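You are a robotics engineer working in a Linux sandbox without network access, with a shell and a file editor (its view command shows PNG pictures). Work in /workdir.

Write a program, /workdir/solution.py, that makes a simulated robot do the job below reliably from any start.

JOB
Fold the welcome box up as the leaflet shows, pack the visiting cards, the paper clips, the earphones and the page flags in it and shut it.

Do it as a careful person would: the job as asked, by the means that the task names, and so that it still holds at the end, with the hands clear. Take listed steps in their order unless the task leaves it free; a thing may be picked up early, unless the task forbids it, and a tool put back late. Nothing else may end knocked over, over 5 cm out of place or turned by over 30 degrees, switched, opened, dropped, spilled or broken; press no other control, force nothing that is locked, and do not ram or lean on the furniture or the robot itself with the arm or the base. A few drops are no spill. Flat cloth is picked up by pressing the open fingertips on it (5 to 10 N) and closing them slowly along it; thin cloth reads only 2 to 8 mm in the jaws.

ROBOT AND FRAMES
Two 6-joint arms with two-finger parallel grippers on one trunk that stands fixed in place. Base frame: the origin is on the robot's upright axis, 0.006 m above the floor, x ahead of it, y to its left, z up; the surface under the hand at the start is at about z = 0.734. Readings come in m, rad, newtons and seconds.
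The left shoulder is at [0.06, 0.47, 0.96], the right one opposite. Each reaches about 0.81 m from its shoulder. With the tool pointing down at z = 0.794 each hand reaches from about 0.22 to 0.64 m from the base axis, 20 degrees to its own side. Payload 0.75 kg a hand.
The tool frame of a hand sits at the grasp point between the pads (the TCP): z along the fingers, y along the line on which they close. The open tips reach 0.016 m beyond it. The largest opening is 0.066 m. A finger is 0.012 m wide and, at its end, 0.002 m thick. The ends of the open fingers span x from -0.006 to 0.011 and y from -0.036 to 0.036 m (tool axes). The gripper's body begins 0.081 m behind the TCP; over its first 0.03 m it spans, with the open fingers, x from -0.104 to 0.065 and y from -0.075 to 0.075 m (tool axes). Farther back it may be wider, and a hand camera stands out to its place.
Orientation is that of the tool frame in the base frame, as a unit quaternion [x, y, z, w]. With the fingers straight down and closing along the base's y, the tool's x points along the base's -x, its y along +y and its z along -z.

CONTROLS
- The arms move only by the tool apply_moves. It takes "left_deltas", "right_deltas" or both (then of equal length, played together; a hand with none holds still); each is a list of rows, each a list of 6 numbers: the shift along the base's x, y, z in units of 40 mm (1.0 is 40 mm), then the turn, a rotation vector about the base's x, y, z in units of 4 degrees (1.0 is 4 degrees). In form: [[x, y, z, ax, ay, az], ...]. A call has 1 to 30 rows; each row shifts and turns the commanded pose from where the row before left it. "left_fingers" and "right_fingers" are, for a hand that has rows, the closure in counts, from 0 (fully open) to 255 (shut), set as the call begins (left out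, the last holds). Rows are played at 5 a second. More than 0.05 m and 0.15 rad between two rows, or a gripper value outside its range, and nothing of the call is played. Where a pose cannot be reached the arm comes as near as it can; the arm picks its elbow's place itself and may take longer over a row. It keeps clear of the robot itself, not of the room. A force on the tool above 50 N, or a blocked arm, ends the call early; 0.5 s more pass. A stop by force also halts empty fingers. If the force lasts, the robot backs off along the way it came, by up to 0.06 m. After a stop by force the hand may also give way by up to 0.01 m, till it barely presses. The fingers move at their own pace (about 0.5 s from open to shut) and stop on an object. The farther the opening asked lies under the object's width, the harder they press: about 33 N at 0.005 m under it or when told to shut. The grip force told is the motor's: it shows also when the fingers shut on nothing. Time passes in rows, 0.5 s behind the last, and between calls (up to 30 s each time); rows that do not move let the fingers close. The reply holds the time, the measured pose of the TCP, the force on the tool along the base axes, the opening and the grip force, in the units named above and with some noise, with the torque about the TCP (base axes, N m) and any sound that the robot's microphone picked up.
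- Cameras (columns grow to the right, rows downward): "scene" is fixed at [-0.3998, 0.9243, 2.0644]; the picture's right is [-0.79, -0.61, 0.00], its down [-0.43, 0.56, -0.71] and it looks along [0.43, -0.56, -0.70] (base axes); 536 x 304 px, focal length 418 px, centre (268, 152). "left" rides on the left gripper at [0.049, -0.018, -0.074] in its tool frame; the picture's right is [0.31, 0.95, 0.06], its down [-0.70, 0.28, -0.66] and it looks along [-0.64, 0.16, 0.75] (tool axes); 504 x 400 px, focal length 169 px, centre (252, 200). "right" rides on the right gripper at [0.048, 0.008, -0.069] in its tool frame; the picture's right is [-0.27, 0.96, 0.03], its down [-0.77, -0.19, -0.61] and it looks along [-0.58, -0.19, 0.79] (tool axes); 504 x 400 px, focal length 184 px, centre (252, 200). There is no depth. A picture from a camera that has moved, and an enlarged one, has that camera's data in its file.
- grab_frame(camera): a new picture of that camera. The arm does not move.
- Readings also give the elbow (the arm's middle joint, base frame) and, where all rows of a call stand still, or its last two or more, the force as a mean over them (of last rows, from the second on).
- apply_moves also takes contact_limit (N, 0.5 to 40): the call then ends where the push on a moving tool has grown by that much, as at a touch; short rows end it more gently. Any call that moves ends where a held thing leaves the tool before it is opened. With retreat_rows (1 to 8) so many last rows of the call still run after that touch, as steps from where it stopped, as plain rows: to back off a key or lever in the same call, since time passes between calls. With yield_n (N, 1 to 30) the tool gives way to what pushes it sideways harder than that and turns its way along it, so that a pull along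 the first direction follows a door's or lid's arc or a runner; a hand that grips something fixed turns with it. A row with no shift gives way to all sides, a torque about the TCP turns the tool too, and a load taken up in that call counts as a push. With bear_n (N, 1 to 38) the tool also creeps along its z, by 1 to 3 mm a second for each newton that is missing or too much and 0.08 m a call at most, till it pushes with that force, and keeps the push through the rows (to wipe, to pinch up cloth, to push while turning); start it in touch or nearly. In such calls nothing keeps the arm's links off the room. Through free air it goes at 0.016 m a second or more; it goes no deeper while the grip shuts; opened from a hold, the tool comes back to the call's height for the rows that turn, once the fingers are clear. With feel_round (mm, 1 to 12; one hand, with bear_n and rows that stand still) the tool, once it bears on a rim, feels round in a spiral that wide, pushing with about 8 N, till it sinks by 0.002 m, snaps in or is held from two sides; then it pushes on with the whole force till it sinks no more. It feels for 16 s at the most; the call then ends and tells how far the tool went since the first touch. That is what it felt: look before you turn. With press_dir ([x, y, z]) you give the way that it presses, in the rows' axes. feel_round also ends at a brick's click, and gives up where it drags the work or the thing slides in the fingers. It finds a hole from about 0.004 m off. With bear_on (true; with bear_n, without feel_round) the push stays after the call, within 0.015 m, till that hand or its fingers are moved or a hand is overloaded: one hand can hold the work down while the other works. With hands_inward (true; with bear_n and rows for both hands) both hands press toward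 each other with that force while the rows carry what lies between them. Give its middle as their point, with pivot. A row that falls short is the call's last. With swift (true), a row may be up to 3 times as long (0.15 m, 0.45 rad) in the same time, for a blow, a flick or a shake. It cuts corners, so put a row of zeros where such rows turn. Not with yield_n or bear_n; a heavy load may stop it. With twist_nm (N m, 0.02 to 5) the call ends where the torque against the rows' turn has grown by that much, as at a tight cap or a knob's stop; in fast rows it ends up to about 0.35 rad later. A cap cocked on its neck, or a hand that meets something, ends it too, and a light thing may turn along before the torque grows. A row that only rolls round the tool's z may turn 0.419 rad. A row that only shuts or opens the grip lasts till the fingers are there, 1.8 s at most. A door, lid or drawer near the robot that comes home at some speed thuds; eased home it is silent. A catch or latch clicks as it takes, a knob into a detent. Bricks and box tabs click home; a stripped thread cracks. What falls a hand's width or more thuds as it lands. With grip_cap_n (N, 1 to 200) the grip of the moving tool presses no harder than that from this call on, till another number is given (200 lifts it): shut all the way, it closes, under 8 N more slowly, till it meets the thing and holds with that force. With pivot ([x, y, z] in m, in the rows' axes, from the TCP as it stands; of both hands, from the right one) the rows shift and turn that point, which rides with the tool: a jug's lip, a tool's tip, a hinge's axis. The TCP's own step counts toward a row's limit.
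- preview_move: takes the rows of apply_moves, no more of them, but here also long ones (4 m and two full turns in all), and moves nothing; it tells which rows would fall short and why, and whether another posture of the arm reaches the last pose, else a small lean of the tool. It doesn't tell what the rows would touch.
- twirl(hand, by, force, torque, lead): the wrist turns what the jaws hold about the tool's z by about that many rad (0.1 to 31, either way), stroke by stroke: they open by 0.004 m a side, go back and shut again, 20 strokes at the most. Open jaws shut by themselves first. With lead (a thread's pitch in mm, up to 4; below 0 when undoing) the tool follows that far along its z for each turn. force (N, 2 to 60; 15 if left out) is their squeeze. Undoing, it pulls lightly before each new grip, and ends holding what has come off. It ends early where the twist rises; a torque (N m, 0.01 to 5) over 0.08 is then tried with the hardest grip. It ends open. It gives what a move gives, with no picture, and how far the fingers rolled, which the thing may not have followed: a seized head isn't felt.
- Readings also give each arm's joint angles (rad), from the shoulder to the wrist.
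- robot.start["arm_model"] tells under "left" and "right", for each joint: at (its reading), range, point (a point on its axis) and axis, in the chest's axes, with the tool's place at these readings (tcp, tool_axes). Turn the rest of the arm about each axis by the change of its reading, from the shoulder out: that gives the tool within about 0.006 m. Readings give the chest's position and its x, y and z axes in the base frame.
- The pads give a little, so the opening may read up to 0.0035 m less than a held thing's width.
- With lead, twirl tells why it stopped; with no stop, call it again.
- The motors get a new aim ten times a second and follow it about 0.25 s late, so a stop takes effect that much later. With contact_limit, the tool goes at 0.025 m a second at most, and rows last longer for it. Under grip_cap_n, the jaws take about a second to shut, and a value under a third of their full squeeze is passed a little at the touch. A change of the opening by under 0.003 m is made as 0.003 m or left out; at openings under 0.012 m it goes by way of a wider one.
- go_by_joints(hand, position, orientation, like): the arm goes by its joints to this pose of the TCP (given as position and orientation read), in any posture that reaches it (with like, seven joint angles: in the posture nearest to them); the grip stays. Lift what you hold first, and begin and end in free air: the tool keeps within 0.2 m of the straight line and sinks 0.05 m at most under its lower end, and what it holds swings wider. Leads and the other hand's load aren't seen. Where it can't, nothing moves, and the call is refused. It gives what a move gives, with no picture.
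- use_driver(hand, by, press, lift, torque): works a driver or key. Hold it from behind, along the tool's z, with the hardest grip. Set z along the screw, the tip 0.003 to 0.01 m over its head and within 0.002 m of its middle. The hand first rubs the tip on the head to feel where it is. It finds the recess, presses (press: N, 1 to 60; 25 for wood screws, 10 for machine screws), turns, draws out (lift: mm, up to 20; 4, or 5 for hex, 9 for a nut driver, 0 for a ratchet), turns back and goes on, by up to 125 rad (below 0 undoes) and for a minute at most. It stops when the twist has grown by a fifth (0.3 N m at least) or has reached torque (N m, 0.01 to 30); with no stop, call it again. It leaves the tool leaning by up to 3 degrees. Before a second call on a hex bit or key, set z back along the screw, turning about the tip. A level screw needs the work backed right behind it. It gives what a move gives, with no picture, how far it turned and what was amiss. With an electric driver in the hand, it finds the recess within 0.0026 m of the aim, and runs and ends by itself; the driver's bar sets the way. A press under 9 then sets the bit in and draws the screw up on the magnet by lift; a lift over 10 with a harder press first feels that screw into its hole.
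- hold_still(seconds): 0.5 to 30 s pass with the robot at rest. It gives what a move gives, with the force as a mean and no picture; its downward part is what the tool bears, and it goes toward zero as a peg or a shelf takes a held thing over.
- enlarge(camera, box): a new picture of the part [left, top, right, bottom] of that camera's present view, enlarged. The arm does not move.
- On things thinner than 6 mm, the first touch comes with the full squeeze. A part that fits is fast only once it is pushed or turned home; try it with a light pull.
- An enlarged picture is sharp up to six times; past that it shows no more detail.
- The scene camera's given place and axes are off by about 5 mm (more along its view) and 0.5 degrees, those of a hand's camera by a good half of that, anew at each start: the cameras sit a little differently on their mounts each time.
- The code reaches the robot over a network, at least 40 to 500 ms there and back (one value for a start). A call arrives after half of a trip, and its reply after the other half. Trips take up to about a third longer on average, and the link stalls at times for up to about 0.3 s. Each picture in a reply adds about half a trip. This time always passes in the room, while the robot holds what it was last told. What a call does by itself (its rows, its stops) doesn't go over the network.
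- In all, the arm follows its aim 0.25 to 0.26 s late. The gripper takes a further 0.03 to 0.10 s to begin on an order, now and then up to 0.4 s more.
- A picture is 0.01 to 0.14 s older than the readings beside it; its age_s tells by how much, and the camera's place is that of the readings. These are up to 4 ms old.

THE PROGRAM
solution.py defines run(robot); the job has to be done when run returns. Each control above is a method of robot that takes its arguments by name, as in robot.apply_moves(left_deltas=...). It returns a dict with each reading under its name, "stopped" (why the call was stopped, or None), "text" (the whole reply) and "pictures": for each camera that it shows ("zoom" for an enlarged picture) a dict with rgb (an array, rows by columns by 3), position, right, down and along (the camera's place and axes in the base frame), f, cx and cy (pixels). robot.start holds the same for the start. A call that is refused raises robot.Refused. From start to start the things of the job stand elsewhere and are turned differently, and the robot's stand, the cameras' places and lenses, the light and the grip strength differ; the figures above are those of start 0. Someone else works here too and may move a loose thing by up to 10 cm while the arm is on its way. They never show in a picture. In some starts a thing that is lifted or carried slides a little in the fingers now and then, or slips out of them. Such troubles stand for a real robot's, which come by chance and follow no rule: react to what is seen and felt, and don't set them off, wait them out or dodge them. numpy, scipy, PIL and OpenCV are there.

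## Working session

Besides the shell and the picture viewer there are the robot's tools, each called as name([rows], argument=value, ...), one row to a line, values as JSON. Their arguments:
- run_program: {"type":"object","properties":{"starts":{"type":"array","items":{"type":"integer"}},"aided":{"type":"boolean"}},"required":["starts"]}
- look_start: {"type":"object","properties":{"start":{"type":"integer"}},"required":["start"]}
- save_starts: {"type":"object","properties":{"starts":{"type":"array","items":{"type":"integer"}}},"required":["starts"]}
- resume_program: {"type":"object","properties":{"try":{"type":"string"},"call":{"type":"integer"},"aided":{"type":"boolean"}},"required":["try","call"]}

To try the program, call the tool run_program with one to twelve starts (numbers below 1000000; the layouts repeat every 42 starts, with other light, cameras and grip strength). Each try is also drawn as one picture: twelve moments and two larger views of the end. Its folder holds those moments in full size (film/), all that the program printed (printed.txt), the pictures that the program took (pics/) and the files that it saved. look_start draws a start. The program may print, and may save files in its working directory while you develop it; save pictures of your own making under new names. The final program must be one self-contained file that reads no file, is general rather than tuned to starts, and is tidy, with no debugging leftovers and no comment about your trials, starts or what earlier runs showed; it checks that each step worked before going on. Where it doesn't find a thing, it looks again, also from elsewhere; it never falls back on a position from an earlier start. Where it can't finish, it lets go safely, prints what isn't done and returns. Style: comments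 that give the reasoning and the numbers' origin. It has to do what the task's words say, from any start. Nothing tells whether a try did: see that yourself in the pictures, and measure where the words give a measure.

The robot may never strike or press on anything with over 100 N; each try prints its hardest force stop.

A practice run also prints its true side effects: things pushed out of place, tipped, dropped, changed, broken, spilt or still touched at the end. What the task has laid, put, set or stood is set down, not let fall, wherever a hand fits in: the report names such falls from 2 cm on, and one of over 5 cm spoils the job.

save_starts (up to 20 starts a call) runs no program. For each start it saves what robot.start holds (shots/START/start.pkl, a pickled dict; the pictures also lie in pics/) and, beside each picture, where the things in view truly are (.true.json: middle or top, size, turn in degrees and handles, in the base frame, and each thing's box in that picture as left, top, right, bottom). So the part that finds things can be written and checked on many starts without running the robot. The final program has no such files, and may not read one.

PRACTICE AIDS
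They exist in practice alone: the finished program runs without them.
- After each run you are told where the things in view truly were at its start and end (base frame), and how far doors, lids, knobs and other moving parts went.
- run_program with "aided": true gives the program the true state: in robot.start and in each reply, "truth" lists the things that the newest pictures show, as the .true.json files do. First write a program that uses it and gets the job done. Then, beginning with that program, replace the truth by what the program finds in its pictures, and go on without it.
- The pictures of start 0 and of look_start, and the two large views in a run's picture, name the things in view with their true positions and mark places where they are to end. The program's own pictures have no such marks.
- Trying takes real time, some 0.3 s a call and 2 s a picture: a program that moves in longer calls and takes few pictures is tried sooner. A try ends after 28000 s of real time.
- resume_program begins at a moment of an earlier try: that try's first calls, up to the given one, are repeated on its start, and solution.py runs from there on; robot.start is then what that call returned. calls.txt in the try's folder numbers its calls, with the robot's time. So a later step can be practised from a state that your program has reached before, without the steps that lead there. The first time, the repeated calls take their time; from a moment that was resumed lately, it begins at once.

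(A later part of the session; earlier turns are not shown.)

run_program(starts=[20,21,22,23,24,25,26,27,28,29,30,31], aided=true)

```text
start 20: the program ran to its end; ended at 1937 s after 887 calls; force stops 0; side effects: none; picture: runs/085_start20/film.png
truly, at the start (base frame, m): welcome box middle [0.354, -0.074, 0.741], turned -11.0 degrees; visiting cards middle [0.513, 0.268, 0.749], turned -110.0 degrees; welcome box inside top [0.355, -0.073, 0.742], turned -11.0 degrees; paper clips middle [0.365, 0.335, 0.749], turned -1.0 degrees; earphones middle [0.465, -0.436, 0.751], turned 20.0 degrees; page flags middle [0.346, -0.347, 0.748], turned -44.0 degrees; welcome box left lid wing middle [0.296, 0.152, 0.741], turned to 0.0 degrees (shut 90.0, open 0.0); welcome box lid middle [0.395, 0.129, 0.741], turned to -0.0 degrees (shut 90.0, open 0.0); welcome box left back ear middle [0.266, 0.051, 0.741], turned to 0.0 degrees (shut 90.0, open 0.0); welcome box back wall middle [0.375, 0.03, 0.741], turned to -0.0 degrees (shut 90.0, open 0.0); welcome box front wall middle [0.334, -0.179, 0.741], turned to 0.0 degrees (shut 90.0, open 0.0); welcome box lid flap middle [0.413, 0.223, 0.741], turned to -0.0 degrees (shut 90.0, open 0.0); welcome box wall top middle [0.328, -0.206, 0.741], turned to -0.0 degrees (shut 90.0, open 0.0); welcome box inner wall middle [0.323, -0.233, 0.741], turned to 0.0 degrees (shut 90.0, open 0.0); welcome box left front ear middle [0.224, -0.158, 0.741], turned to -0.0 degrees (shut 90.0, open 0.0); welcome box right lid wing middle [0.494, 0.112, 0.741], turned to 0.0 degrees (shut 90.0, open 0.0)
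truly, at the end (base frame, m): welcome box middle [0.402, -0.003, 0.741], turned 1.0 degrees; visiting cards middle [0.424, 0.035, 0.752], turned -179.0 degrees; welcome box inside top [0.402, -0.001, 0.742], turned 1.0 degrees; paper clips middle [0.367, -0.035, 0.752], turned -179.0 degrees; earphones middle [0.433, -0.029, 0.754], turned -179.0 degrees; page flags middle [0.355, 0.037, 0.751], turned 91.0 degrees; welcome box wall top middle [0.403, -0.081, 0.79], turned to 89.9 degrees (shut 90.0, open 0.0); welcome box front wall middle [0.403, -0.084, 0.766], turned to 89.4 degrees (shut 90.0, open 0.0); welcome box inner wall middle [0.403, -0.077, 0.766], turned to 89.3 degrees (shut 90.0, open 0.0); welcome box back wall middle [0.401, 0.079, 0.766], turned to 89.1 degrees (shut 90.0, open 0.0); welcome box left back ear middle [0.342, 0.075, 0.766], turned to 89.5 degrees (shut 90.0, open 0.0); welcome box right back ear middle [0.46, 0.077, 0.766], turned to 89.5 degrees (shut 90.0, open 0.0); welcome box lid middle [0.402, 0.003, 0.788], turned to 92.6 degrees (shut 90.0, open 0.0)
truly, parts that move: welcome box left lid wing turns from 90 (shut) to 0 (open) degrees: 0 at the start, 0 to 152.4 on the way, 91.1 at the end; welcome box lid turns from 90 (shut) to 0 (open) degrees: -0 at the start, -1 to 92.6 on the way, 92.6 at the end; welcome box left back ear turns from 90 (shut) to 0 (open) degrees: 0 at the start, 0 to 147.8 on the way, 89.5 at the end; welcome box back wall turns from 90 (shut) to 0 (open) degrees: -0 at the start, -0.6 to 90.6 on the way, 89.1 at the end; welcome box front wall turns from 90 (shut) to 0 (open) degrees: 0 at the start, 0 to 93.6 on the way, 89.4 at the end; welcome box lid flap turns from 90 (shut) to 0 (open) degrees: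 -0 at the start, -0 to 123.9 on the way, 87.5 at the end; welcome box wall top turns from 90 (shut) to 0 (open) degrees: -0 at the start, -0 to 95.3 on the way, 89.9 at the end; welcome box inner wall turns from 90 (shut) to 0 (open) degrees: 0 at the start, -0.3 to 111.9 on the way, 89.3 at the end
The box is folded, packed and shut.

start 21: the program ran to its end; ended at 1898 s after 875 calls; force stops 0; side effects: none; picture: runs/085_start21/film.png
truly, at the start (base frame, m): welcome box middle [0.427, 0.015, 0.741], turned -1.0 degrees; visiting cards middle [0.346, 0.394, 0.75], turned 153.0 degrees; welcome box inside top [0.427, 0.017, 0.742], turned -1.0 degrees; paper clips middle [0.646, -0.402, 0.749], turned -53.0 degrees; earphones middle [0.481, -0.337, 0.751], turned 26.0 degrees; page flags middle [0.578, 0.418, 0.748], turned 142.0 degrees; welcome box left back ear middle [0.318, 0.123, 0.741], turned to 0.0 degrees (shut 90.0, open 0.0); welcome box left lid wing middle [0.33, 0.227, 0.741], turned to 0.0 degrees (shut 90.0, open 0.0); welcome box back wall middle [0.429, 0.122, 0.741], turned to -0.0 degrees (shut 90.0, open 0.0); welcome box left side middle [0.316, 0.017, 0.741], turned to 0.0 degrees (shut 90.0, open 0.0); welcome box lid middle [0.43, 0.222, 0.741], turned to 0.0 degrees (shut 90.0, open 0.0); welcome box left front ear middle [0.315, -0.091, 0.741], turned to -0.0 degrees (shut 90.0, open 0.0); welcome box lid flap middle [0.432, 0.319, 0.741], turned to 0.0 degrees (shut 90.0, open 0.0); welcome box right back ear middle [0.54, 0.119, 0.741], turned to 0.0 degrees (shut 90.0, open 0.0); welcome box right lid wing middle [0.531, 0.224, 0.741], turned to 0.0 degrees (shut 90.0, open 0.0); welcome box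 wall top middle [0.425, -0.119, 0.741], turned to -0.0 degrees (shut 90.0, open 0.0)
truly, at the end (base frame, m): welcome box middle [0.41, -0.001, 0.741], turned 2.0 degrees; visiting cards middle [0.386, 0.036, 0.753], turned -179.0 degrees; welcome box inside top [0.41, 0.001, 0.742], turned 2.0 degrees; earphones middle [0.379, -0.03, 0.754], turned 2.0 degrees; page flags middle [0.46, 0.038, 0.751], turned 91.0 degrees; fuse carrier middle [0.38, 0.486, 0.76], turned -79.0 degrees; fuse block middle [0.38, 0.486, 0.749], turned -79.0 degrees; fuse module middle [0.476, 0.579, 0.757], turned -99.0 degrees; end block middle [0.346, 0.632, 0.753], turned -35.0 degrees; mains module middle [0.595, 0.533, 0.757], turned -132.0 degrees; welcome box wall top middle [0.412, -0.079, 0.79], turned to 90.4 degrees (shut 90.0, open 0.0); mains module middle [0.537, 0.667, 0.757], turned -102.0 degrees; welcome box front wall middle [0.412, -0.083, 0.765], turned to 89.4 degrees (shut 90.0, open 0.0); welcome box back wall middle [0.407, 0.082, 0.765], turned to 87.4 degrees (shut 90.0, open 0.0); welcome box inner wall middle [0.412, -0.076, 0.766], turned to 88.7 degrees (shut 90.0, open 0.0); welcome box lid flap middle [0.412, -0.071, 0.77], turned to 87.2 degrees (shut 90.0, open 0.0)
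truly, parts that move: welcome box left back ear turns from 90 (shut) to 0 (open) degrees: 0 at the start, 0 to 145.7 on the way, 90 at the end; welcome box left lid wing turns from 90 (shut) to 0 (open) degrees: 0 at the start, 0 to 150.3 on the way, 89.8 at the end; welcome box back wall turns from 90 (shut) to 0 (open) degrees: -0 at the start, -1 to 90.5 on the way, 87.4 at the end; welcome box left side turns from 90 (shut) to 0 (open) degrees: 0 at the start, 0 to 130.6 on the way, 89.5 at the end; welcome box lid turns from 90 (shut) to 0 (open) degrees: 0 at the start, -1.1 to 92.4 on the way, 92.4 at the end; welcome box left front ear turns from 90 (shut) to 0 (open) degrees: -0 at the start, -9.6 to 143.6 on the way, 89.6 at the end; welcome box lid flap turns from 90 (shut) to 0 (open) degrees: 0 at the start, 0 to 119.3 on the way, 87.2 at the end; welcome box right back ear turns from 90 (shut) to 0 (open) degrees: 0 at the start, 0 to 148.1 on the way, 90 at the end
The box is folded, packed and shut.

start 22: the program ran to its end; ended at 2034 s after 953 calls; force stops 0; side effects: none; picture: runs/085_start22/film.png
truly, at the start (base frame, m): welcome box middle [0.432, 0.004, 0.746], turned -12.0 degrees; visiting cards middle [0.409, -0.303, 0.754], turned 120.0 degrees; welcome box inside top [0.432, 0.006, 0.747], turned -12.0 degrees; paper clips middle [0.41, 0.373, 0.755], turned 4.0 degrees; earphones middle [0.712, -0.364, 0.756], turned 122.0 degrees; page flags middle [0.605, 0.355, 0.753], turned 161.0 degrees; welcome box left back ear middle [0.344, 0.13, 0.746], turned to 0.0 degrees (shut 90.0, open 0.0); welcome box left lid wing middle [0.376, 0.231, 0.746], turned to 0.0 degrees (shut 90.0, open 0.0); welcome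 box left side middle [0.323, 0.027, 0.746], turned to 0.0 degrees (shut 90.0, open 0.0); welcome box back wall middle [0.453, 0.108, 0.746], turned to -0.0 degrees (shut 90.0, open 0.0); welcome box lid middle [0.474, 0.207, 0.746], turned to 0.0 degrees (shut 90.0, open 0.0); welcome box left front ear middle [0.301, -0.078, 0.746], turned to -0.0 degrees (shut 90.0, open 0.0); welcome box inner wall middle [0.399, -0.154, 0.746], turned to 0.0 degrees (shut 90.0, open 0.0); welcome box wall top middle [0.404, -0.127, 0.746], turned to -0.0 degrees (shut 90.0, open 0.0); welcome box front wall middle [0.41, -0.1, 0.746], turned to -0.0 degrees (shut 90.0, open 0.0); welcome box lid flap middle [0.494, 0.301, 0.746], turned to 0.0 degrees (shut 90.0, open 0.0)
truly, at the end (base frame, m): welcome box middle [0.409, -0.003, 0.746], turned 0.0 degrees; visiting cards middle [0.409, -0.303, 0.754], turned 120.0 degrees; welcome box inside top [0.409, -0.001, 0.747], turned 0.0 degrees; paper clips middle [0.509, 0.407, 0.755], turned -1.0 degrees; earphones middle [0.712, -0.364, 0.756], turned 122.0 degrees; page flags middle [0.605, 0.355, 0.753], turned 161.0 degrees; welcome box lid flap middle [0.411, 0.223, 0.897], turned to 72.4 degrees (shut 90.0, open 0.0); welcome box lid middle [0.411, 0.173, 0.829], turned to -0.1 degrees (shut 90.0, open 0.0); welcome box left lid wing middle [0.33, 0.164, 0.845], turned to 93.6 degrees (shut 90.0, open 0.0); welcome box right lid wing middle [0.492, 0.163, 0.845], turned to 93.3 degrees (shut 90.0, open 0.0); fuse carrier middle [0.332, 0.608, 0.765], turned -97.0 degrees; fuse module middle [0.413, 0.611, 0.762], turned -90.0 degrees; fuse block middle [0.332, 0.608, 0.754], turned -97.0 degrees; mains module middle [0.579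, 0.573, 0.762], turned -68.0 degrees; end block middle [0.364, 0.681, 0.759], turned -128.0 degrees; welcome box back wall middle [0.41, 0.097, 0.762], turned to 41.2 degrees (shut 90.0, open 0.0)
truly, parts that move: welcome box left back ear turns from 90 (shut) to 0 (open) degrees: 0 at the start, 0 to 145 on the way, 86.6 at the end; welcome box left lid wing turns from 90 (shut) to 0 (open) degrees: 0 at the start, 0 to 156.3 on the way, 93.6 at the end; welcome box left side turns from 90 (shut) to 0 (open) degrees: 0 at the start, 0 to 132.8 on the way, 90.2 at the end; welcome box back wall turns from 90 (shut) to 0 (open) degrees: -0 at the start, -1.4 to 90.5 on the way, 41.2 at the end; welcome box lid turns from 90 (shut) to 0 (open) degrees: 0 at the start, -1.1 to 13.4 on the way, -0.1 at the end; welcome box left front ear turns from 90 (shut) to 0 (open) degrees: -0 at the start, -20.9 to 146 on the way, 89.6 at the end; welcome box inner wall turns from 90 (shut) to 0 (open) degrees: 0 at the start, -0.5 to 111.3 on the way, 88.5 at the end; welcome box wall top turns from 90 (shut) to 0 (open) degrees: -0 at the start, -0 to 97.5 on the way, 90.6 at the end
Trouble: the earphones could not be picked up
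Trouble: the earphones could not be picked up
Trouble: the earphones could not be picked up
Not done: pack the four things; shut the lid

start 23: the program ran to its end; ended at 1961 s after 859 calls; force stops 0; side effects: none; picture: runs/085_start23/film.png
truly, at the start (base frame, m): welcome box middle [0.406, -0.042, 0.748], turned 2.0 degrees; visiting cards middle [0.443, 0.326, 0.756], turned 168.0 degrees; welcome box inside top [0.406, -0.04, 0.749], turned 2.0 degrees; paper clips middle [0.439, -0.349, 0.756], turned 5.0 degrees; earphones middle [0.422, 0.426, 0.757], turned -121.0 degrees; page flags middle [0.597, -0.361, 0.756], turned 162.0 degrees; welcome box front wall middle [0.41, -0.148, 0.748], turned to -0.0 degrees (shut 90.0, open 0.0); welcome box wall top middle [0.411, -0.176, 0.748], turned to -0.0 degrees (shut 90.0, open 0.0); welcome box inner wall middle [0.412, -0.204, 0.748], turned to 0.0 degrees (shut 90.0, open 0.0); welcome box left front ear middle [0.299, -0.154, 0.748], turned to -0.0 degrees (shut 90.0, open 0.0); welcome box right front ear middle [0.521, -0.145, 0.748], turned to -0.0 degrees (shut 90.0, open 0.0); welcome box left side middle [0.295, -0.046, 0.748], turned to 0.0 degrees (shut 90.0, open 0.0); welcome box right side middle [0.517, -0.038, 0.748], turned to 0.0 degrees (shut 90.0, open 0.0); welcome box left lid wing middle [0.297, 0.164, 0.748], turned to 0.0 degrees (shut 90.0, open 0.0); welcome box left back ear middle [0.291, 0.059, 0.748], turned to 0.0 degrees (shut 90.0, open 0.0); welcome box lid middle [0.398, 0.165, 0.748], turned to 0.0 degrees (shut 90.0, open 0.0)
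truly, at the end (base frame, m): welcome box middle [0.409, -0.007, 0.748], turned 1.0 degrees; visiting cards middle [0.433, 0.034, 0.759], turned 1.0 degrees; welcome box inside top [0.409, -0.005, 0.749], turned 1.0 degrees; paper clips middle [0.441, -0.036, 0.759], turned -179.0 degrees; earphones middle [0.373, -0.037, 0.76], turned -180.0 degrees; page flags middle [0.367, 0.031, 0.759], turned 91.0 degrees; fuse carrier middle [0.349, 0.533, 0.767], turned -140.0 degrees; fuse block middle [0.349, 0.533, 0.756], turned -140.0 degrees; fuse module middle [0.409, 0.613, 0.764], turned -77.0 degrees; end block middle [0.285, 0.648, 0.762], turned -65.0 degrees; welcome box wall top middle [0.411, -0.085, 0.797], turned to 90.0 degrees (shut 90.0, open 0.0); welcome box front wall middle [0.411, -0.089, 0.773], turned to 89.4 degrees (shut 90.0, open 0.0); welcome box back wall middle [0.408, 0.076, 0.773], turned to 87.4 degrees (shut 90.0, open 0.0); welcome box inner wall middle [0.411, -0.081, 0.773], turned to 89.2 degrees (shut 90.0, open 0.0); welcome box lid flap middle [0.411, -0.077, 0.778], turned to 87.3 degrees (shut 90.0, open 0.0); welcome box left back ear middle [0.349, 0.071, 0.772], turned to 89.5 degrees (shut 90.0, open 0.0)
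truly, parts that move: welcome box front wall turns from 90 (shut) to 0 (open) degrees: -0 at the start, -0 to 95.9 on the way, 89.4 at the end; welcome box wall top turns from 90 (shut) to 0 (open) degrees: -0 at the start, -0 to 98.7 on the way, 90 at the end; welcome box inner wall turns from 90 (shut) to 0 (open) degrees: 0 at the start, -0.7 to 114 on the way, 89.2 at the end; welcome box left front ear turns from 90 (shut) to 0 (open) degrees: -0 at the start, -12.6 to 144.9 on the way, 89.6 at the end; welcome box right front ear turns from 90 (shut) to 0 (open) degrees: -0 at the start, -0 to 145.1 on the way, 89.6 at the end; welcome box left side turns from 90 (shut) to 0 (open) degrees: 0 at the start, 0 to 131.4 on the way, 90.8 at the end; welcome box right side turns from 90 (shut) to 0 (open) degrees: 0 at the start, 0 to 125.2 on the way, 89.4 at the end; welcome box left lid wing turns from 90 (shut) to 0 (open) degrees: 0 at the start, 0 to 152 on the way, 90.9 at the end
The box is folded, packed and shut.

start 24: the program ran to its end; ended at 2168 s after 834 calls; force stops 0; side effects: none; picture: runs/085_start24/film.png
truly, at the start (base frame, m): welcome box middle [0.34, -0.078, 0.732], turned -4.0 degrees; visiting cards middle [0.569, 0.331, 0.741], turned -62.0 degrees; welcome box inside top [0.341, -0.076, 0.733], turned -4.0 degrees; paper clips middle [0.362, -0.44, 0.739], turned -129.0 degrees; earphones middle [0.649, 0.151, 0.741], turned 5.0 degrees; page flags middle [0.475, -0.369, 0.74], turned -25.0 degrees; welcome box lid middle [0.354, 0.129, 0.732], turned to 0.0 degrees (shut 90.0, open 0.0); welcome box back wall middle [0.347, 0.028, 0.732], turned to -0.0 degrees (shut 90.0, open 0.0); welcome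 box left lid wing middle [0.254, 0.138, 0.732], turned to 0.0 degrees (shut 90.0, open 0.0); welcome box left back ear middle [0.237, 0.035, 0.732], turned to 0.0 degrees (shut 90.0, open 0.0); welcome box right lid wing middle [0.455, 0.125, 0.732], turned to 0.0 degrees (shut 90.0, open 0.0); welcome box right back ear middle [0.458, 0.02, 0.732], turned to 0.0 degrees (shut 90.0, open 0.0); welcome box lid flap middle [0.36, 0.225, 0.732], turned to 0.0 degrees (shut 90.0, open 0.0); welcome box front wall middle [0.333, -0.184, 0.732], turned to -0.0 degrees (shut 90.0, open 0.0); welcome box wall top middle [0.332, -0.212, 0.732], turned to -0.0 degrees (shut 90.0, open 0.0); welcome box inner wall middle [0.33, -0.239, 0.732], turned to 0.0 degrees (shut 90.0, open 0.0)
truly, at the end (base frame, m): welcome box middle [0.407, 0.003, 0.732], turned 2.0 degrees; visiting cards middle [0.429, 0.04, 0.744], turned 2.0 degrees; welcome box inside top [0.407, 0.005, 0.733], turned 2.0 degrees; paper clips middle [0.362, -0.44, 0.739], turned -129.0 degrees; earphones middle [0.649, 0.151, 0.741], turned 4.0 degrees; page flags middle [0.359, 0.038, 0.743], turned 92.0 degrees; welcome box lid flap middle [0.397, 0.245, 0.864], turned to 74.8 degrees (shut 90.0, open 0.0); welcome box lid middle [0.399, 0.189, 0.802], turned to -0.6 degrees (shut 90.0, open 0.0); welcome box left lid wing middle [0.318, 0.177, 0.82], turned to 92.0 degrees (shut 90.0, open 0.0); welcome box right lid wing middle [0.481, 0.184, 0.82], turned to 91.9 degrees (shut 90.0, open 0.0); mains module middle [0.599, 0.454, 0.748], turned -93.0 degrees; welcome box back wall middle [0.403, 0.105, 0.746], turned to 34.7 degrees (shut 90.0, open 0.0); welcome box wall top middle [0.41, -0.075, 0.781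], turned to 90.1 degrees (shut 90.0, open 0.0); welcome box front wall middle [0.41, -0.079, 0.756], turned to 89.4 degrees (shut 90.0, open 0.0); welcome box left back ear middle [0.344, 0.08, 0.756], turned to 87.9 degrees (shut 90.0, open 0.0); welcome box inner wall middle [0.41, -0.071, 0.756], turned to 89.0 degrees (shut 90.0, open 0.0)
truly, parts that move: welcome box lid turns from 90 (shut) to 0 (open) degrees: 0 at the start, -1.2 to 13.4 on the way, -0.6 at the end; welcome box back wall turns from 90 (shut) to 0 (open) degrees: -0 at the start, -1.2 to 90.5 on the way, 34.7 at the end; welcome box left lid wing turns from 90 (shut) to 0 (open) degrees: 0 at the start, 0 to 153.8 on the way, 92 at the end; welcome box left back ear turns from 90 (shut) to 0 (open) degrees: 0 at the start, 0 to 149.4 on the way, 87.9 at the end; welcome box right lid wing turns from 90 (shut) to 0 (open) degrees: 0 at the start, 0 to 153.3 on the way, 91.9 at the end; welcome box right back ear turns from 90 (shut) to 0 (open) degrees: 0 at the start, 0 to 150.1 on the way, 88.7 at the end; welcome box lid flap turns from 90 (shut) to 0 (open) degrees: 0 at the start, 0 to 126.4 on the way, 74.8 at the end; welcome box front wall turns from 90 (shut) to 0 (open) degrees: -0 at the start, -0 to 94 on the way, 89.4 at the end
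Trouble: left hand out of reach, approached as far as the arm can: row 4 (row 4: joint 2 at its end (1 is at the shoulder); short by 0.006 m and 0.0 rad)
While standing clear: the left arm cannot reach that far
Trouble: left hand out of reach, approached as far as the arm can: row 5 (row 5: joint 2 at its end (1 is at the shoulder); short by 0.006 m and 0.0 rad)
While standing clear: the left arm cannot reach that far
Trouble: left hand out of reach, approached as far as the arm can: row 3 (row 3: joint 2 at its end (1 is at the shoulder); short by 0.005 m and 0.0 rad)
Not done: pack the four things; shut the lid

start 25: the program ran to its end; ended at 2262 s after 999 calls; force stops 0; side effects: none; picture: runs/085_start25/film.png
truly, at the start (base frame, m): welcome box middle [0.465, -0.059, 0.739], turned 35.0 degrees; visiting cards middle [0.531, 0.304, 0.747], turned 20.0 degrees; welcome box inside top [0.464, -0.058, 0.74], turned 35.0 degrees; paper clips middle [0.367, 0.353, 0.747], turned -39.0 degrees; earphones middle [0.561, -0.297, 0.748], turned -80.0 degrees; page flags middle [0.362, -0.306, 0.746], turned 72.0 degrees; welcome box left side middle [0.374, -0.123, 0.739], turned to 0.0 degrees (shut 90.0, open 0.0); welcome box left front ear middle [0.436, -0.211, 0.739], turned to -0.0 degrees (shut 90.0, open 0.0); welcome box left back ear middle [0.314, -0.036, 0.739], turned to 0.0 degrees (shut 90.0, open 0.0); welcome box front wall middle [0.526, -0.146, 0.739], turned to -0.0 degrees (shut 90.0, open 0.0); welcome box wall top middle [0.542, -0.169, 0.739], turned to -0.0 degrees (shut 90.0, open 0.0); welcome box inner wall middle [0.558, -0.192, 0.739], turned to -0.0 degrees (shut 90.0, open 0.0); welcome box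 back wall middle [0.404, 0.028, 0.739], turned to -0.0 degrees (shut 90.0, open 0.0); welcome box lid middle [0.347, 0.111, 0.739], turned to 0.0 degrees (shut 90.0, open 0.0); welcome box lid flap middle [0.291, 0.19, 0.739], turned to 0.0 degrees (shut 90.0, open 0.0); welcome box left lid wing middle [0.262, 0.056, 0.739], turned to 0.0 degrees (shut 90.0, open 0.0)
truly, at the end (base frame, m): welcome box middle [0.405, -0.004, 0.739], turned 1.0 degrees; visiting cards middle [0.427, 0.037, 0.75], turned -179.0 degrees; paper clips middle [0.37, -0.033, 0.75], turned 180.0 degrees; page flags middle [0.36, 0.034, 0.749], turned -90.0 degrees; fuse block middle [0.307, 0.477, 0.747], turned -83.0 degrees; fuse module middle [0.382, 0.589, 0.755], turned -52.0 degrees; mains module middle [0.557, 0.544, 0.755], turned -65.0 degrees; end block middle [0.282, 0.621, 0.751], turned -130.0 degrees; mains module middle [0.503, 0.626, 0.755], turned -83.0 degrees; welcome box wall top middle [0.407, -0.083, 0.788], turned to 90.1 degrees (shut 90.0, open 0.0); welcome box front wall middle [0.407, -0.086, 0.764], turned to 89.4 degrees (shut 90.0, open 0.0); welcome box inner wall middle [0.407, -0.079, 0.764], turned to 89.0 degrees (shut 90.0, open 0.0); welcome box back wall middle [0.403, 0.077, 0.764], turned to 90.1 degrees (shut 90.0, open 0.0); welcome box lid flap middle [0.407, -0.076, 0.764], turned to 88.8 degrees (shut 90.0, open 0.0); welcome box left back ear middle [0.344, 0.073, 0.764], turned to 89.7 degrees (shut 90.0, open 0.0); welcome box right back ear middle [0.462, 0.075, 0.764], turned to 89.8 degrees (shut 90.0, open 0.0)
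truly, parts that move: welcome box left side turns from 90 (shut) to 0 (open) degrees: 0 at the start, 0 to 131.9 on the way, 89.3 at the end; welcome box left front ear turns from 90 (shut) to 0 (open) degrees: -0 at the start, -20.3 to 145.5 on the way, 89.6 at the end; welcome box left back ear turns from 90 (shut) to 0 (open) degrees: 0 at the start, 0 to 144 on the way, 89.7 at the end; welcome box front wall turns from 90 (shut) to 0 (open) degrees: -0 at the start, -0 to 94.4 on the way, 89.4 at the end; welcome box wall top turns from 90 (shut) to 0 (open) degrees: -0 at the start, -0.1 to 94.9 on the way, 90.1 at the end; welcome box inner wall turns from 90 (shut) to 0 (open) degrees: -0 at the start, -0 to 110 on the way, 89 at the end; welcome box back wall turns from 90 (shut) to 0 (open) degrees: -0 at the start, -0.9 to 90.5 on the way, 90.1 at the end; welcome box lid turns from 90 (shut) to 0 (open) degrees: 0 at the start, -1.2 to 91.5 on the way, 91.5 at the end
The box is folded, packed and shut.

start 26: the program ran to its end; ended at 2119 s after 885 calls; force stops 0; side effects: none; picture: runs/085_start26/film.png
truly, at the start (base frame, m): welcome box middle [0.464, -0.019, 0.748], turned -167.0 degrees; visiting cards middle [0.348, 0.222, 0.756], turned -85.0 degrees; welcome box inside top [0.464, -0.02, 0.749], turned -167.0 degrees; paper clips middle [0.364, -0.413, 0.756], turned 71.0 degrees; earphones middle [0.522, -0.404, 0.757], turned -155.0 degrees; page flags middle [0.572, 0.243, 0.755], turned 170.0 degrees; welcome box right front ear middle [0.331, 0.061, 0.748], turned to -0.0 degrees (shut 90.0, open 0.0); welcome box inner wall middle [0.427, 0.139, 0.748], turned to 0.0 degrees (shut 90.0, open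 0.0); welcome box lid flap middle [0.533, -0.314, 0.748], turned to 0.0 degrees (shut 90.0, open 0.0); welcome box wall top middle [0.433, 0.112, 0.748], turned to -0.0 degrees (shut 90.0, open 0.0); welcome box front wall middle [0.44, 0.085, 0.748], turned to -0.0 degrees (shut 90.0, open 0.0); welcome box right lid wing middle [0.413, -0.247, 0.748], turned to 0.0 degrees (shut 90.0, open 0.0); welcome box lid middle [0.511, -0.22, 0.748], turned to 0.0 degrees (shut 90.0, open 0.0); welcome box right side middle [0.356, -0.044, 0.748], turned to 0.0 degrees (shut 90.0, open 0.0); welcome box left front ear middle [0.547, 0.111, 0.748], turned to -0.0 degrees (shut 90.0, open 0.0); welcome box left lid wing middle [0.61, -0.201, 0.748], turned to 0.0 degrees (shut 90.0, open 0.0)
truly, at the end (base frame, m): welcome box middle [0.399, -0.003, 0.748], turned 179.0 degrees; mains module middle [0.598, 0.464, 0.764], turned -88.0 degrees; welcome box wall top middle [0.401, 0.076, 0.797], turned to 89.6 degrees (shut 90.0, open 0.0); welcome box back wall middle [0.397, -0.086, 0.772], turned to 87.5 degrees (shut 90.0, open 0.0); welcome box front wall middle [0.401, 0.079, 0.772], turned to 89.4 degrees (shut 90.0, open 0.0); welcome box lid flap middle [0.4, 0.067, 0.775], turned to 86.5 degrees (shut 90.0, open 0.0); welcome box lid middle [0.399, -0.01, 0.796], turned to 93.2 degrees (shut 90.0, open 0.0)
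truly, parts that move: welcome box right front ear turns from 90 (shut) to 0 (open) degrees: -0 at the start, -19.1 to 143.4 on the way, 89.6 at the end; welcome box inner wall turns from 90 (shut) to 0 (open) degrees: 0 at the start, 0 to 112.3 on the way, 89.6 at the end; welcome box lid flap turns from 90 (shut) to 0 (open) degrees: 0 at the start, 0 to 119.9 on the way, 86.5 at the end; welcome box wall top turns from 90 (shut) to 0 (open) degrees: -0 at the start, -0 to 97.9 on the way, 89.6 at the end; welcome box front wall turns from 90 (shut) to 0 (open) degrees: -0 at the start, -0 to 94.6 on the way, 89.4 at the end; welcome box right lid wing turns from 90 (shut) to 0 (open) degrees: 0 at the start, 0 to 151.7 on the way, 90.7 at the end; welcome box lid turns from 90 (shut) to 0 (open) degrees: 0 at the start, -1.2 to 93.2 on the way, 93.2 at the end; welcome box right side turns from 90 (shut) to 0 (open) degrees: 0 at the start, 0 to 132.6 on the way, 90.2 at the end
The box is folded, packed and shut.

start 27: the program ran to its end; ended at 2147 s after 936 calls; force stops 1, the hardest at 50 N; side effects: none; picture: runs/085_start27/film.png
truly, at the start (base frame, m): welcome box middle [0.402, -0.147, 0.733], turned 17.0 degrees; visiting cards middle [0.581, -0.366, 0.741], turned 135.0 degrees; welcome box inside top [0.402, -0.146, 0.734], turned 17.0 degrees; paper clips middle [0.401, -0.377, 0.741], turned -71.0 degrees; earphones middle [0.483, 0.273, 0.743], turned -117.0 degrees; page flags middle [0.38, 0.401, 0.74], turned 71.0 degrees; welcome box lid flap middle [0.316, 0.144, 0.733], turned to 0.0 degrees (shut 90.0, open 0.0); welcome box lid middle [0.343, 0.051, 0.733], turned to 0.0 degrees (shut 90.0, open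 0.0); welcome box left front ear middle [0.326, -0.282, 0.733], turned to -0.0 degrees (shut 90.0, open 0.0); welcome box wall top middle [0.44, -0.276, 0.733], turned to -0.0 degrees (shut 90.0, open 0.0); welcome box front wall middle [0.432, -0.249, 0.733], turned to -0.0 degrees (shut 90.0, open 0.0); welcome box inner wall middle [0.448, -0.302, 0.733], turned to 0.0 degrees (shut 90.0, open 0.0); welcome box right lid wing middle [0.439, 0.083, 0.733], turned to 0.0 degrees (shut 90.0, open 0.0); welcome box left lid wing middle [0.246, 0.026, 0.733], turned to 0.0 degrees (shut 90.0, open 0.0); welcome box left side middle [0.295, -0.179, 0.733], turned to 0.0 degrees (shut 90.0, open 0.0); welcome box back wall middle [0.372, -0.046, 0.733], turned to -0.0 degrees (shut 90.0, open 0.0)
truly, at the end (base frame, m): welcome box middle [0.408, 0.003, 0.733], turned 1.0 degrees; visiting cards middle [0.43, -0.021, 0.744], turned -180.0 degrees; welcome box inside top [0.408, 0.004, 0.734], turned 1.0 degrees; paper clips middle [0.371, 0.047, 0.744], turned 1.0 degrees; earphones middle [0.441, 0.042, 0.746], turned 1.0 degrees; page flags middle [0.362, -0.025, 0.743], turned -90.0 degrees; fuse module middle [0.413, 0.5, 0.749], turned -43.0 degrees; fuse block middle [0.296, 0.446, 0.741], turned -41.0 degrees; mains module middle [0.492, 0.465, 0.749], turned -76.0 degrees; mains module middle [0.521, 0.542, 0.749], turned -100.0 degrees; end block middle [0.305, 0.591, 0.745], turned -115.0 degrees; welcome box wall top middle [0.409, -0.076, 0.782], turned to 90.0 degrees (shut 90.0, open 0.0); welcome box front wall middle [0.409, -0.079, 0.757], turned to 89.4 degrees (shut 90.0, open 0.0); welcome box inner wall middle [0.409, -0.072, 0.758], turned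 to 89.2 degrees (shut 90.0, open 0.0); welcome box back wall middle [0.406, 0.085, 0.757], turned to 89.5 degrees (shut 90.0, open 0.0); welcome box left back ear middle [0.347, 0.08, 0.757], turned to 89.6 degrees (shut 90.0, open 0.0)
truly, parts that move: welcome box lid flap turns from 90 (shut) to 0 (open) degrees: 0 at the start, 0 to 124.8 on the way, 87.6 at the end; welcome box lid turns from 90 (shut) to 0 (open) degrees: 0 at the start, -1.2 to 92.5 on the way, 92.5 at the end; welcome box left front ear turns from 90 (shut) to 0 (open) degrees: -0 at the start, -14.7 to 145.2 on the way, 89.6 at the end; welcome box wall top turns from 90 (shut) to 0 (open) degrees: -0 at the start, -0 to 98 on the way, 90 at the end; welcome box front wall turns from 90 (shut) to 0 (open) degrees: -0 at the start, -0 to 94.8 on the way, 89.4 at the end; welcome box inner wall turns from 90 (shut) to 0 (open) degrees: 0 at the start, -0.4 to 112.1 on the way, 89.2 at the end; welcome box right lid wing turns from 90 (shut) to 0 (open) degrees: 0 at the start, 0 to 157.5 on the way, 94.4 at the end; welcome box left lid wing turns from 90 (shut) to 0 (open) degrees: 0 at the start, 0 to 154.5 on the way, 92.4 at the end
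Trouble: stopped in row 11 (left hand): the force on the tool passed its limit at 50 N (the readings are from after the stop); the commanded pose is now the measured one
The box is folded, packed and shut.

start 28: the program ran to its end; ended at 2042 s after 948 calls; force stops 0; side effects: none; picture: runs/085_start28/film.png
truly, at the start (base frame, m): welcome box middle [0.403, -0.072, 0.732], turned -10.0 degrees; visiting cards middle [0.314, 0.262, 0.741], turned -82.0 degrees; welcome box inside top [0.404, -0.07, 0.734], turned -10.0 degrees; paper clips middle [0.411, -0.328, 0.741], turned -138.0 degrees; earphones middle [0.564, 0.257, 0.742], turned 153.0 degrees; page flags middle [0.34, -0.465, 0.74], turned -66.0 degrees; welcome box left back ear middle [0.312, 0.052, 0.732], turned to 0.0 degrees (shut 90.0, open 0.0); welcome box back wall middle [0.422, 0.033, 0.732], turned to -0.0 degrees (shut 90.0, open 0.0); welcome box left lid wing middle [0.34, 0.153, 0.732], turned to 0.0 degrees (shut 90.0, open 0.0); welcome box lid middle [0.439, 0.132, 0.732], turned to 0.0 degrees (shut 90.0, open 0.0); welcome box left side middle [0.294, -0.052, 0.732], turned to 0.0 degrees (shut 90.0, open 0.0); welcome box right back ear middle [0.531, 0.013, 0.732], turned to 0.0 degrees (shut 90.0, open 0.0); welcome box right lid wing middle [0.539, 0.118, 0.732], turned to 0.0 degrees (shut 90.0, open 0.0); welcome box inner wall middle [0.376, -0.231, 0.732], turned to 0.0 degrees (shut 90.0, open 0.0); welcome box lid flap middle [0.456, 0.227, 0.732], turned to 0.0 degrees (shut 90.0, open 0.0); welcome box wall top middle [0.38, -0.204, 0.732], turned to -0.0 degrees (shut 90.0, open 0.0)
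truly, at the end (base frame, m): welcome box middle [0.41, -0.006, 0.732], turned -1.0 degrees; visiting cards middle [0.438, 0.028, 0.744], turned 179.0 degrees; welcome box inside top [0.41, -0.004, 0.734], turned -1.0 degrees; earphones middle [0.379, -0.029, 0.745], turned 179.0 degrees; page flags middle [0.362, 0.036, 0.743], turned 89.0 degrees; fuse carrier middle [0.279, 0.458, 0.752], turned -143.0 degrees; fuse module middle [0.433, 0.527, 0.749], turned -23.0 degrees; fuse block middle [0.279, 0.458, 0.741], turned -143.0 degrees; end block middle [0.279, 0.556, 0.746], turned -40.0 degrees; mains module middle [0.578, 0.492, 0.749], turned -60.0 degrees; mains module middle [0.524, 0.616, 0.749], turned -41.0 degrees; welcome box wall top middle [0.409, -0.084, 0.781], turned to 90.1 degrees (shut 90.0, open 0.0); welcome box front wall middle [0.409, -0.088, 0.757], turned to 89.4 degrees (shut 90.0, open 0.0); welcome box back wall middle [0.411, 0.076, 0.757], turned to 89.5 degrees (shut 90.0, open 0.0); welcome box inner wall middle [0.409, -0.081, 0.757], turned to 89.1 degrees (shut 90.0, open 0.0); welcome box left back ear middle [0.352, 0.073, 0.757], turned to 89.6 degrees (shut 90.0, open 0.0)
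truly, parts that move: welcome box left back ear turns from 90 (shut) to 0 (open) degrees: 0 at the start, 0 to 145.5 on the way, 89.6 at the end; welcome box back wall turns from 90 (shut) to 0 (open) degrees: -0 at the start, -0.8 to 90.5 on the way, 89.5 at the end; welcome box left lid wing turns from 90 (shut) to 0 (open) degrees: 0 at the start, 0 to 151.5 on the way, 90.6 at the end; welcome box lid turns from 90 (shut) to 0 (open) degrees: 0 at the start, -1.1 to 92.2 on the way, 92.2 at the end; welcome box left side turns from 90 (shut) to 0 (open) degrees: 0 at the start, 0 to 131.2 on the way, 89.4 at the end; welcome box right back ear turns from 90 (shut) to 0 (open) degrees: 0 at the start, 0 to 148.1 on the way, 90 at the end; welcome box right lid wing turns from 90 (shut) to 0 (open) degrees: 0 at the start, 0 to 153.5 on the way, 91.8 at the end; welcome box inner wall turns from 90 (shut) to 0 (open) degrees: 0 at the start, -0.5 to 110.5 on the way, 89.1 at the end
The box is folded, packed and shut.

start 29: the program ran to its end; ended at 2085 s after 907 calls; force stops 0; side effects: none; picture: runs/085_start29/film.png
truly, at the start (base frame, m): welcome box middle [0.432, -0.095, 0.738], turned 32.0 degrees; visiting cards middle [0.343, -0.357, 0.747], turned -164.0 degrees; welcome box inside top [0.431, -0.094, 0.739], turned 32.0 degrees; paper clips middle [0.53, 0.295, 0.747], turned -155.0 degrees; earphones middle [0.507, -0.449, 0.746], turned -82.0 degrees; page flags middle [0.453, 0.434, 0.745], turned -14.0 degrees; welcome box left front ear middle [0.395, -0.245, 0.738], turned to -0.0 degrees (shut 90.0, open 0.0); welcome box front wall middle [0.489, -0.185, 0.738], turned to -0.0 degrees (shut 90.0,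 open 0.0); welcome box wall top middle [0.504, -0.209, 0.738], turned to -0.0 degrees (shut 90.0, open 0.0); welcome box left side middle [0.338, -0.154, 0.738], turned to 0.0 degrees (shut 90.0, open 0.0); welcome box inner wall middle [0.518, -0.232, 0.738], turned to -0.0 degrees (shut 90.0, open 0.0); welcome box right front ear middle [0.583, -0.127, 0.738], turned to -0.0 degrees (shut 90.0, open 0.0); welcome box left back ear middle [0.282, -0.064, 0.738], turned to 0.0 degrees (shut 90.0, open 0.0); welcome box right side middle [0.527, -0.036, 0.738], turned to 0.0 degrees (shut 90.0, open 0.0); welcome box back wall middle [0.376, -0.005, 0.738], turned to -0.0 degrees (shut 90.0, open 0.0); welcome box lid middle [0.322, 0.081, 0.738], turned to -0.0 degrees (shut 90.0, open 0.0)
truly, at the end (base frame, m): welcome box middle [0.405, 0.01, 0.738], turned 0.0 degrees; visiting cards middle [0.432, -0.014, 0.75], turned 1.0 degrees; welcome box inside top [0.405, 0.011, 0.739], turned 0.0 degrees; paper clips middle [0.441, 0.058, 0.75], turned 180.0 degrees; earphones middle [0.374, 0.046, 0.749], turned 179.0 degrees; page flags middle [0.359, -0.016, 0.748], turned 89.0 degrees; fuse block middle [0.402, 0.528, 0.746], turned -71.0 degrees; fuse module middle [0.488, 0.517, 0.754], turned -144.0 degrees; end block middle [0.394, 0.602, 0.752], turned -104.0 degrees; mains module middle [0.652, 0.523, 0.754], turned -97.0 degrees; welcome box back wall middle [0.405, 0.092, 0.762], turned to 87.2 degrees (shut 90.0, open 0.0); welcome box wall top middle [0.404, -0.069, 0.787], turned to 87.8 degrees (shut 90.0, open 0.0); welcome box left back ear middle [0.346, 0.088, 0.762], turned to 89.4 degrees (shut 90.0, open 0.0); welcome box right back ear middle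 [0.464, 0.088, 0.762], turned to 89.4 degrees (shut 90.0, open 0.0); welcome box front wall middle [0.404, -0.072, 0.762], turned to 89.4 degrees (shut 90.0, open 0.0); welcome box lid flap middle [0.404, -0.061, 0.773], turned to 88.8 degrees (shut 90.0, open 0.0)
truly, parts that move: welcome box left front ear turns from 90 (shut) to 0 (open) degrees: -0 at the start, -6.2 to 144.5 on the way, 89.6 at the end; welcome box front wall turns from 90 (shut) to 0 (open) degrees: -0 at the start, -0 to 95.6 on the way, 89.4 at the end; welcome box wall top turns from 90 (shut) to 0 (open) degrees: -0 at the start, -0 to 97.8 on the way, 87.8 at the end; welcome box left side turns from 90 (shut) to 0 (open) degrees: 0 at the start, 0 to 127.2 on the way, 89.4 at the end; welcome box inner wall turns from 90 (shut) to 0 (open) degrees: -0 at the start, -0.6 to 121.3 on the way, 91.4 at the end; welcome box right front ear turns from 90 (shut) to 0 (open) degrees: -0 at the start, -0 to 145.6 on the way, 89.6 at the end; welcome box left back ear turns from 90 (shut) to 0 (open) degrees: 0 at the start, 0 to 148.4 on the way, 89.4 at the end; welcome box right side turns from 90 (shut) to 0 (open) degrees: 0 at the start, 0 to 116.1 on the way, 89.4 at the end
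The box is folded, packed and shut.

start 30: the program ran to its end; ended at 1995 s after 897 calls; force stops 0; side effects: none; picture: runs/085_start30/film.png
truly, at the start (base frame, m): welcome box middle [0.397, -0.142, 0.747], turned -17.0 degrees; visiting cards middle [0.628, 0.216, 0.755], turned 101.0 degrees; welcome box inside top [0.397, -0.141, 0.748], turned -17.0 degrees; paper clips middle [0.329, -0.489, 0.756], turned 72.0 degrees; earphones middle [0.315, 0.275, 0.757], turned -91.0 degrees; page flags middle [0.416, -0.426, 0.754], turned -45.0 degrees; welcome box left back ear middle [0.322, -0.009, 0.747], turned to 0.0 degrees (shut 90.0, open 0.0); welcome box left lid wing middle [0.362, 0.089, 0.747], turned to 0.0 degrees (shut 90.0, open 0.0); welcome box back wall middle [0.428, -0.041, 0.747], turned to -0.0 degrees (shut 90.0, open 0.0); welcome box lid middle [0.458, 0.056, 0.747], turned to 0.0 degrees (shut 90.0, open 0.0); welcome box left side middle [0.291, -0.109, 0.747], turned to 0.0 degrees (shut 90.0, open 0.0); welcome box lid flap middle [0.486, 0.148, 0.747], turned to 0.0 degrees (shut 90.0, open 0.0); welcome box front wall middle [0.365, -0.244, 0.747], turned to -0.0 degrees (shut 90.0, open 0.0); welcome box wall top middle [0.357, -0.27, 0.747], turned to -0.0 degrees (shut 90.0, open 0.0); welcome box right lid wing middle [0.555, 0.029, 0.747], turned to 0.0 degrees (shut 90.0, open 0.0); welcome box right back ear middle [0.534, -0.074, 0.747], turned to 0.0 degrees (shut 90.0, open 0.0)
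truly, at the end (base frame, m): welcome box middle [0.408, -0.007, 0.747], turned 1.0 degrees; visiting cards middle [0.433, 0.033, 0.758], turned -179.0 degrees; earphones middle [0.376, -0.029, 0.76], turned -179.0 degrees; page flags middle [0.353, 0.034, 0.757], turned 91.0 degrees; fuse module middle [0.444, 0.565, 0.763], turned -116.0 degrees; mains module middle [0.529, 0.524, 0.763], turned -103.0 degrees; welcome box wall top middle [0.409, -0.086, 0.796], turned to 90.1 degrees (shut 90.0, open 0.0); welcome box front wall middle [0.409, -0.089, 0.772], turned to 89.4 degrees (shut 90.0, open 0.0); welcome box left front ear middle [0.352, -0.086, 0.772], turned to 89.6 degrees (shut 90.0, open 0.0); welcome box inner wall middle [0.409, -0.082, 0.772], turned to 89.1 degrees (shut 90.0, open 0.0); welcome box lid flap middle [0.409, -0.077, 0.774], turned to 86.5 degrees (shut 90.0, open 0.0); welcome box back wall middle [0.407, 0.076, 0.772], turned to 87.5 degrees (shut 90.0, open 0.0); welcome box left back ear middle [0.348, 0.07, 0.772], turned to 89.4 degrees (shut 90.0, open 0.0); welcome box right back ear middle [0.466, 0.072, 0.772], turned to 89.4 degrees (shut 90.0, open 0.0); welcome box leaflet middle [0.707, -0.131, 0.878], turned -88.0 degrees; welcome box lid middle [0.408, 0.0, 0.795], turned to 93.1 degrees (shut 90.0, open 0.0)
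truly, parts that move: welcome box left back ear turns from 90 (shut) to 0 (open) degrees: 0 at the start, 0 to 146.4 on the way, 89.4 at the end; welcome box left lid wing turns from 90 (shut) to 0 (open) degrees: 0 at the start, 0 to 155.5 on the way, 93.1 at the end; welcome box back wall turns from 90 (shut) to 0 (open) degrees: -0 at the start, -1.4 to 90.5 on the way, 87.5 at the end; welcome box lid turns from 90 (shut) to 0 (open) degrees: 0 at the start, -1.2 to 93.1 on the way, 93.1 at the end; welcome box left side turns from 90 (shut) to 0 (open) degrees: 0 at the start, 0 to 131.4 on the way, 89.5 at the end; welcome box lid flap turns from 90 (shut) to 0 (open) degrees: 0 at the start, 0 to 118.6 on the way, 86.5 at the end; welcome box front wall turns from 90 (shut) to 0 (open) degrees: -0 at the start, -0 to 97.5 on the way, 89.4 at the end; welcome box wall top turns from 90 (shut) to 0 (open) degrees: -0 at the start, -0.5 to 98.5 on the way, 90.1 at the end
The box is folded, packed and shut.

start 31: the program ran to its end; ended at 2225 s after 892 calls; force stops 0; side effects: none; picture: runs/085_start31/film.png
truly, at the start (base frame, m): welcome box middle [0.398, -0.119, 0.739], turned 1.0 degrees; visiting cards middle [0.524, -0.362, 0.747], turned -71.0 degrees; welcome box inside top [0.398, -0.118, 0.74], turned 1.0 degrees; paper clips middle [0.418, 0.385, 0.747], turned -144.0 degrees; earphones middle [0.466, 0.25, 0.748], turned 150.0 degrees; page flags middle [0.348, -0.368, 0.746], turned 119.0 degrees; welcome box lid middle [0.395, 0.088, 0.739], turned to 0.0 degrees (shut 90.0, open 0.0); welcome box left lid wing middle [0.294, 0.089, 0.739], turned to 0.0 degrees (shut 90.0, open 0.0); welcome box back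 wall middle [0.396, -0.013, 0.739], turned to -0.0 degrees (shut 90.0, open 0.0); welcome box left back ear middle [0.285, -0.015, 0.739], turned to 0.0 degrees (shut 90.0, open 0.0); welcome box lid flap middle [0.393, 0.184, 0.739], turned to 0.0 degrees (shut 90.0, open 0.0); welcome box right lid wing middle [0.495, 0.093, 0.739], turned to 0.0 degrees (shut 90.0, open 0.0); welcome box right back ear middle [0.507, -0.012, 0.739], turned to 0.0 degrees (shut 90.0, open 0.0); welcome box inner wall middle [0.401, -0.281, 0.739], turned to 0.0 degrees (shut 90.0, open 0.0); welcome box wall top middle [0.4, -0.253, 0.739], turned to -0.0 degrees (shut 90.0, open 0.0); welcome box left side middle [0.287, -0.121, 0.739], turned to 0.0 degrees (shut 90.0, open 0.0)
truly, at the end (base frame, m): welcome box middle [0.392, -0.009, 0.739], turned -1.0 degrees; welcome box inside top [0.392, -0.008, 0.74], turned -1.0 degrees; paper clips middle [0.358, 0.039, 0.75], turned 179.0 degrees; earphones middle [0.423, 0.033, 0.751], turned -1.0 degrees; page flags middle [0.351, -0.035, 0.749], turned 90.0 degrees; welcome box wall top middle [0.391, -0.088, 0.788], turned to 88.8 degrees (shut 90.0, open 0.0); welcome box front wall middle [0.391, -0.091, 0.764], turned to 89.4 degrees (shut 90.0, open 0.0); welcome box back wall middle [0.393, 0.073, 0.764], turned to 88.8 degrees (shut 90.0, open 0.0); welcome box inner wall middle [0.391, -0.084, 0.764], turned to 90.4 degrees (shut 90.0, open 0.0); welcome box left back ear middle [0.334, 0.07, 0.764], turned to 89.5 degrees (shut 90.0, open 0.0); welcome box lid middle [0.392, -0.003, 0.785], turned to 93.2 degrees (shut 90.0, open 0.0)
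truly, parts that move: welcome box lid turns from 90 (shut) to 0 (open) degrees: 0 at the start, -1 to 93.2 on the way, 93.2 at the end; welcome box left lid wing turns from 90 (shut) to 0 (open) degrees: 0 at the start, 0 to 158.1 on the way, 94.5 at the end; welcome box back wall turns from 90 (shut) to 0 (open) degrees: -0 at the start, -1.3 to 90.6 on the way, 88.8 at the end; welcome box left back ear turns from 90 (shut) to 0 (open) degrees: 0 at the start, 0 to 148 on the way, 89.5 at the end; welcome box lid flap turns from 90 (shut) to 0 (open) degrees: 0 at the start, 0 to 120.4 on the way, 86.8 at the end; welcome box right lid wing turns from 90 (shut) to 0 (open) degrees: 0 at the start, 0 to 154.9 on the way, 92.6 at the end; welcome box right back ear turns from 90 (shut) to 0 (open) degrees: 0 at the start, 0 to 147.2 on the way, 89.5 at the end; welcome box inner wall turns from 90 (shut) to 0 (open) degrees: 0 at the start, 0 to 117.8 on the way, 90.4 at the end
The box is folded, packed and shut.
```

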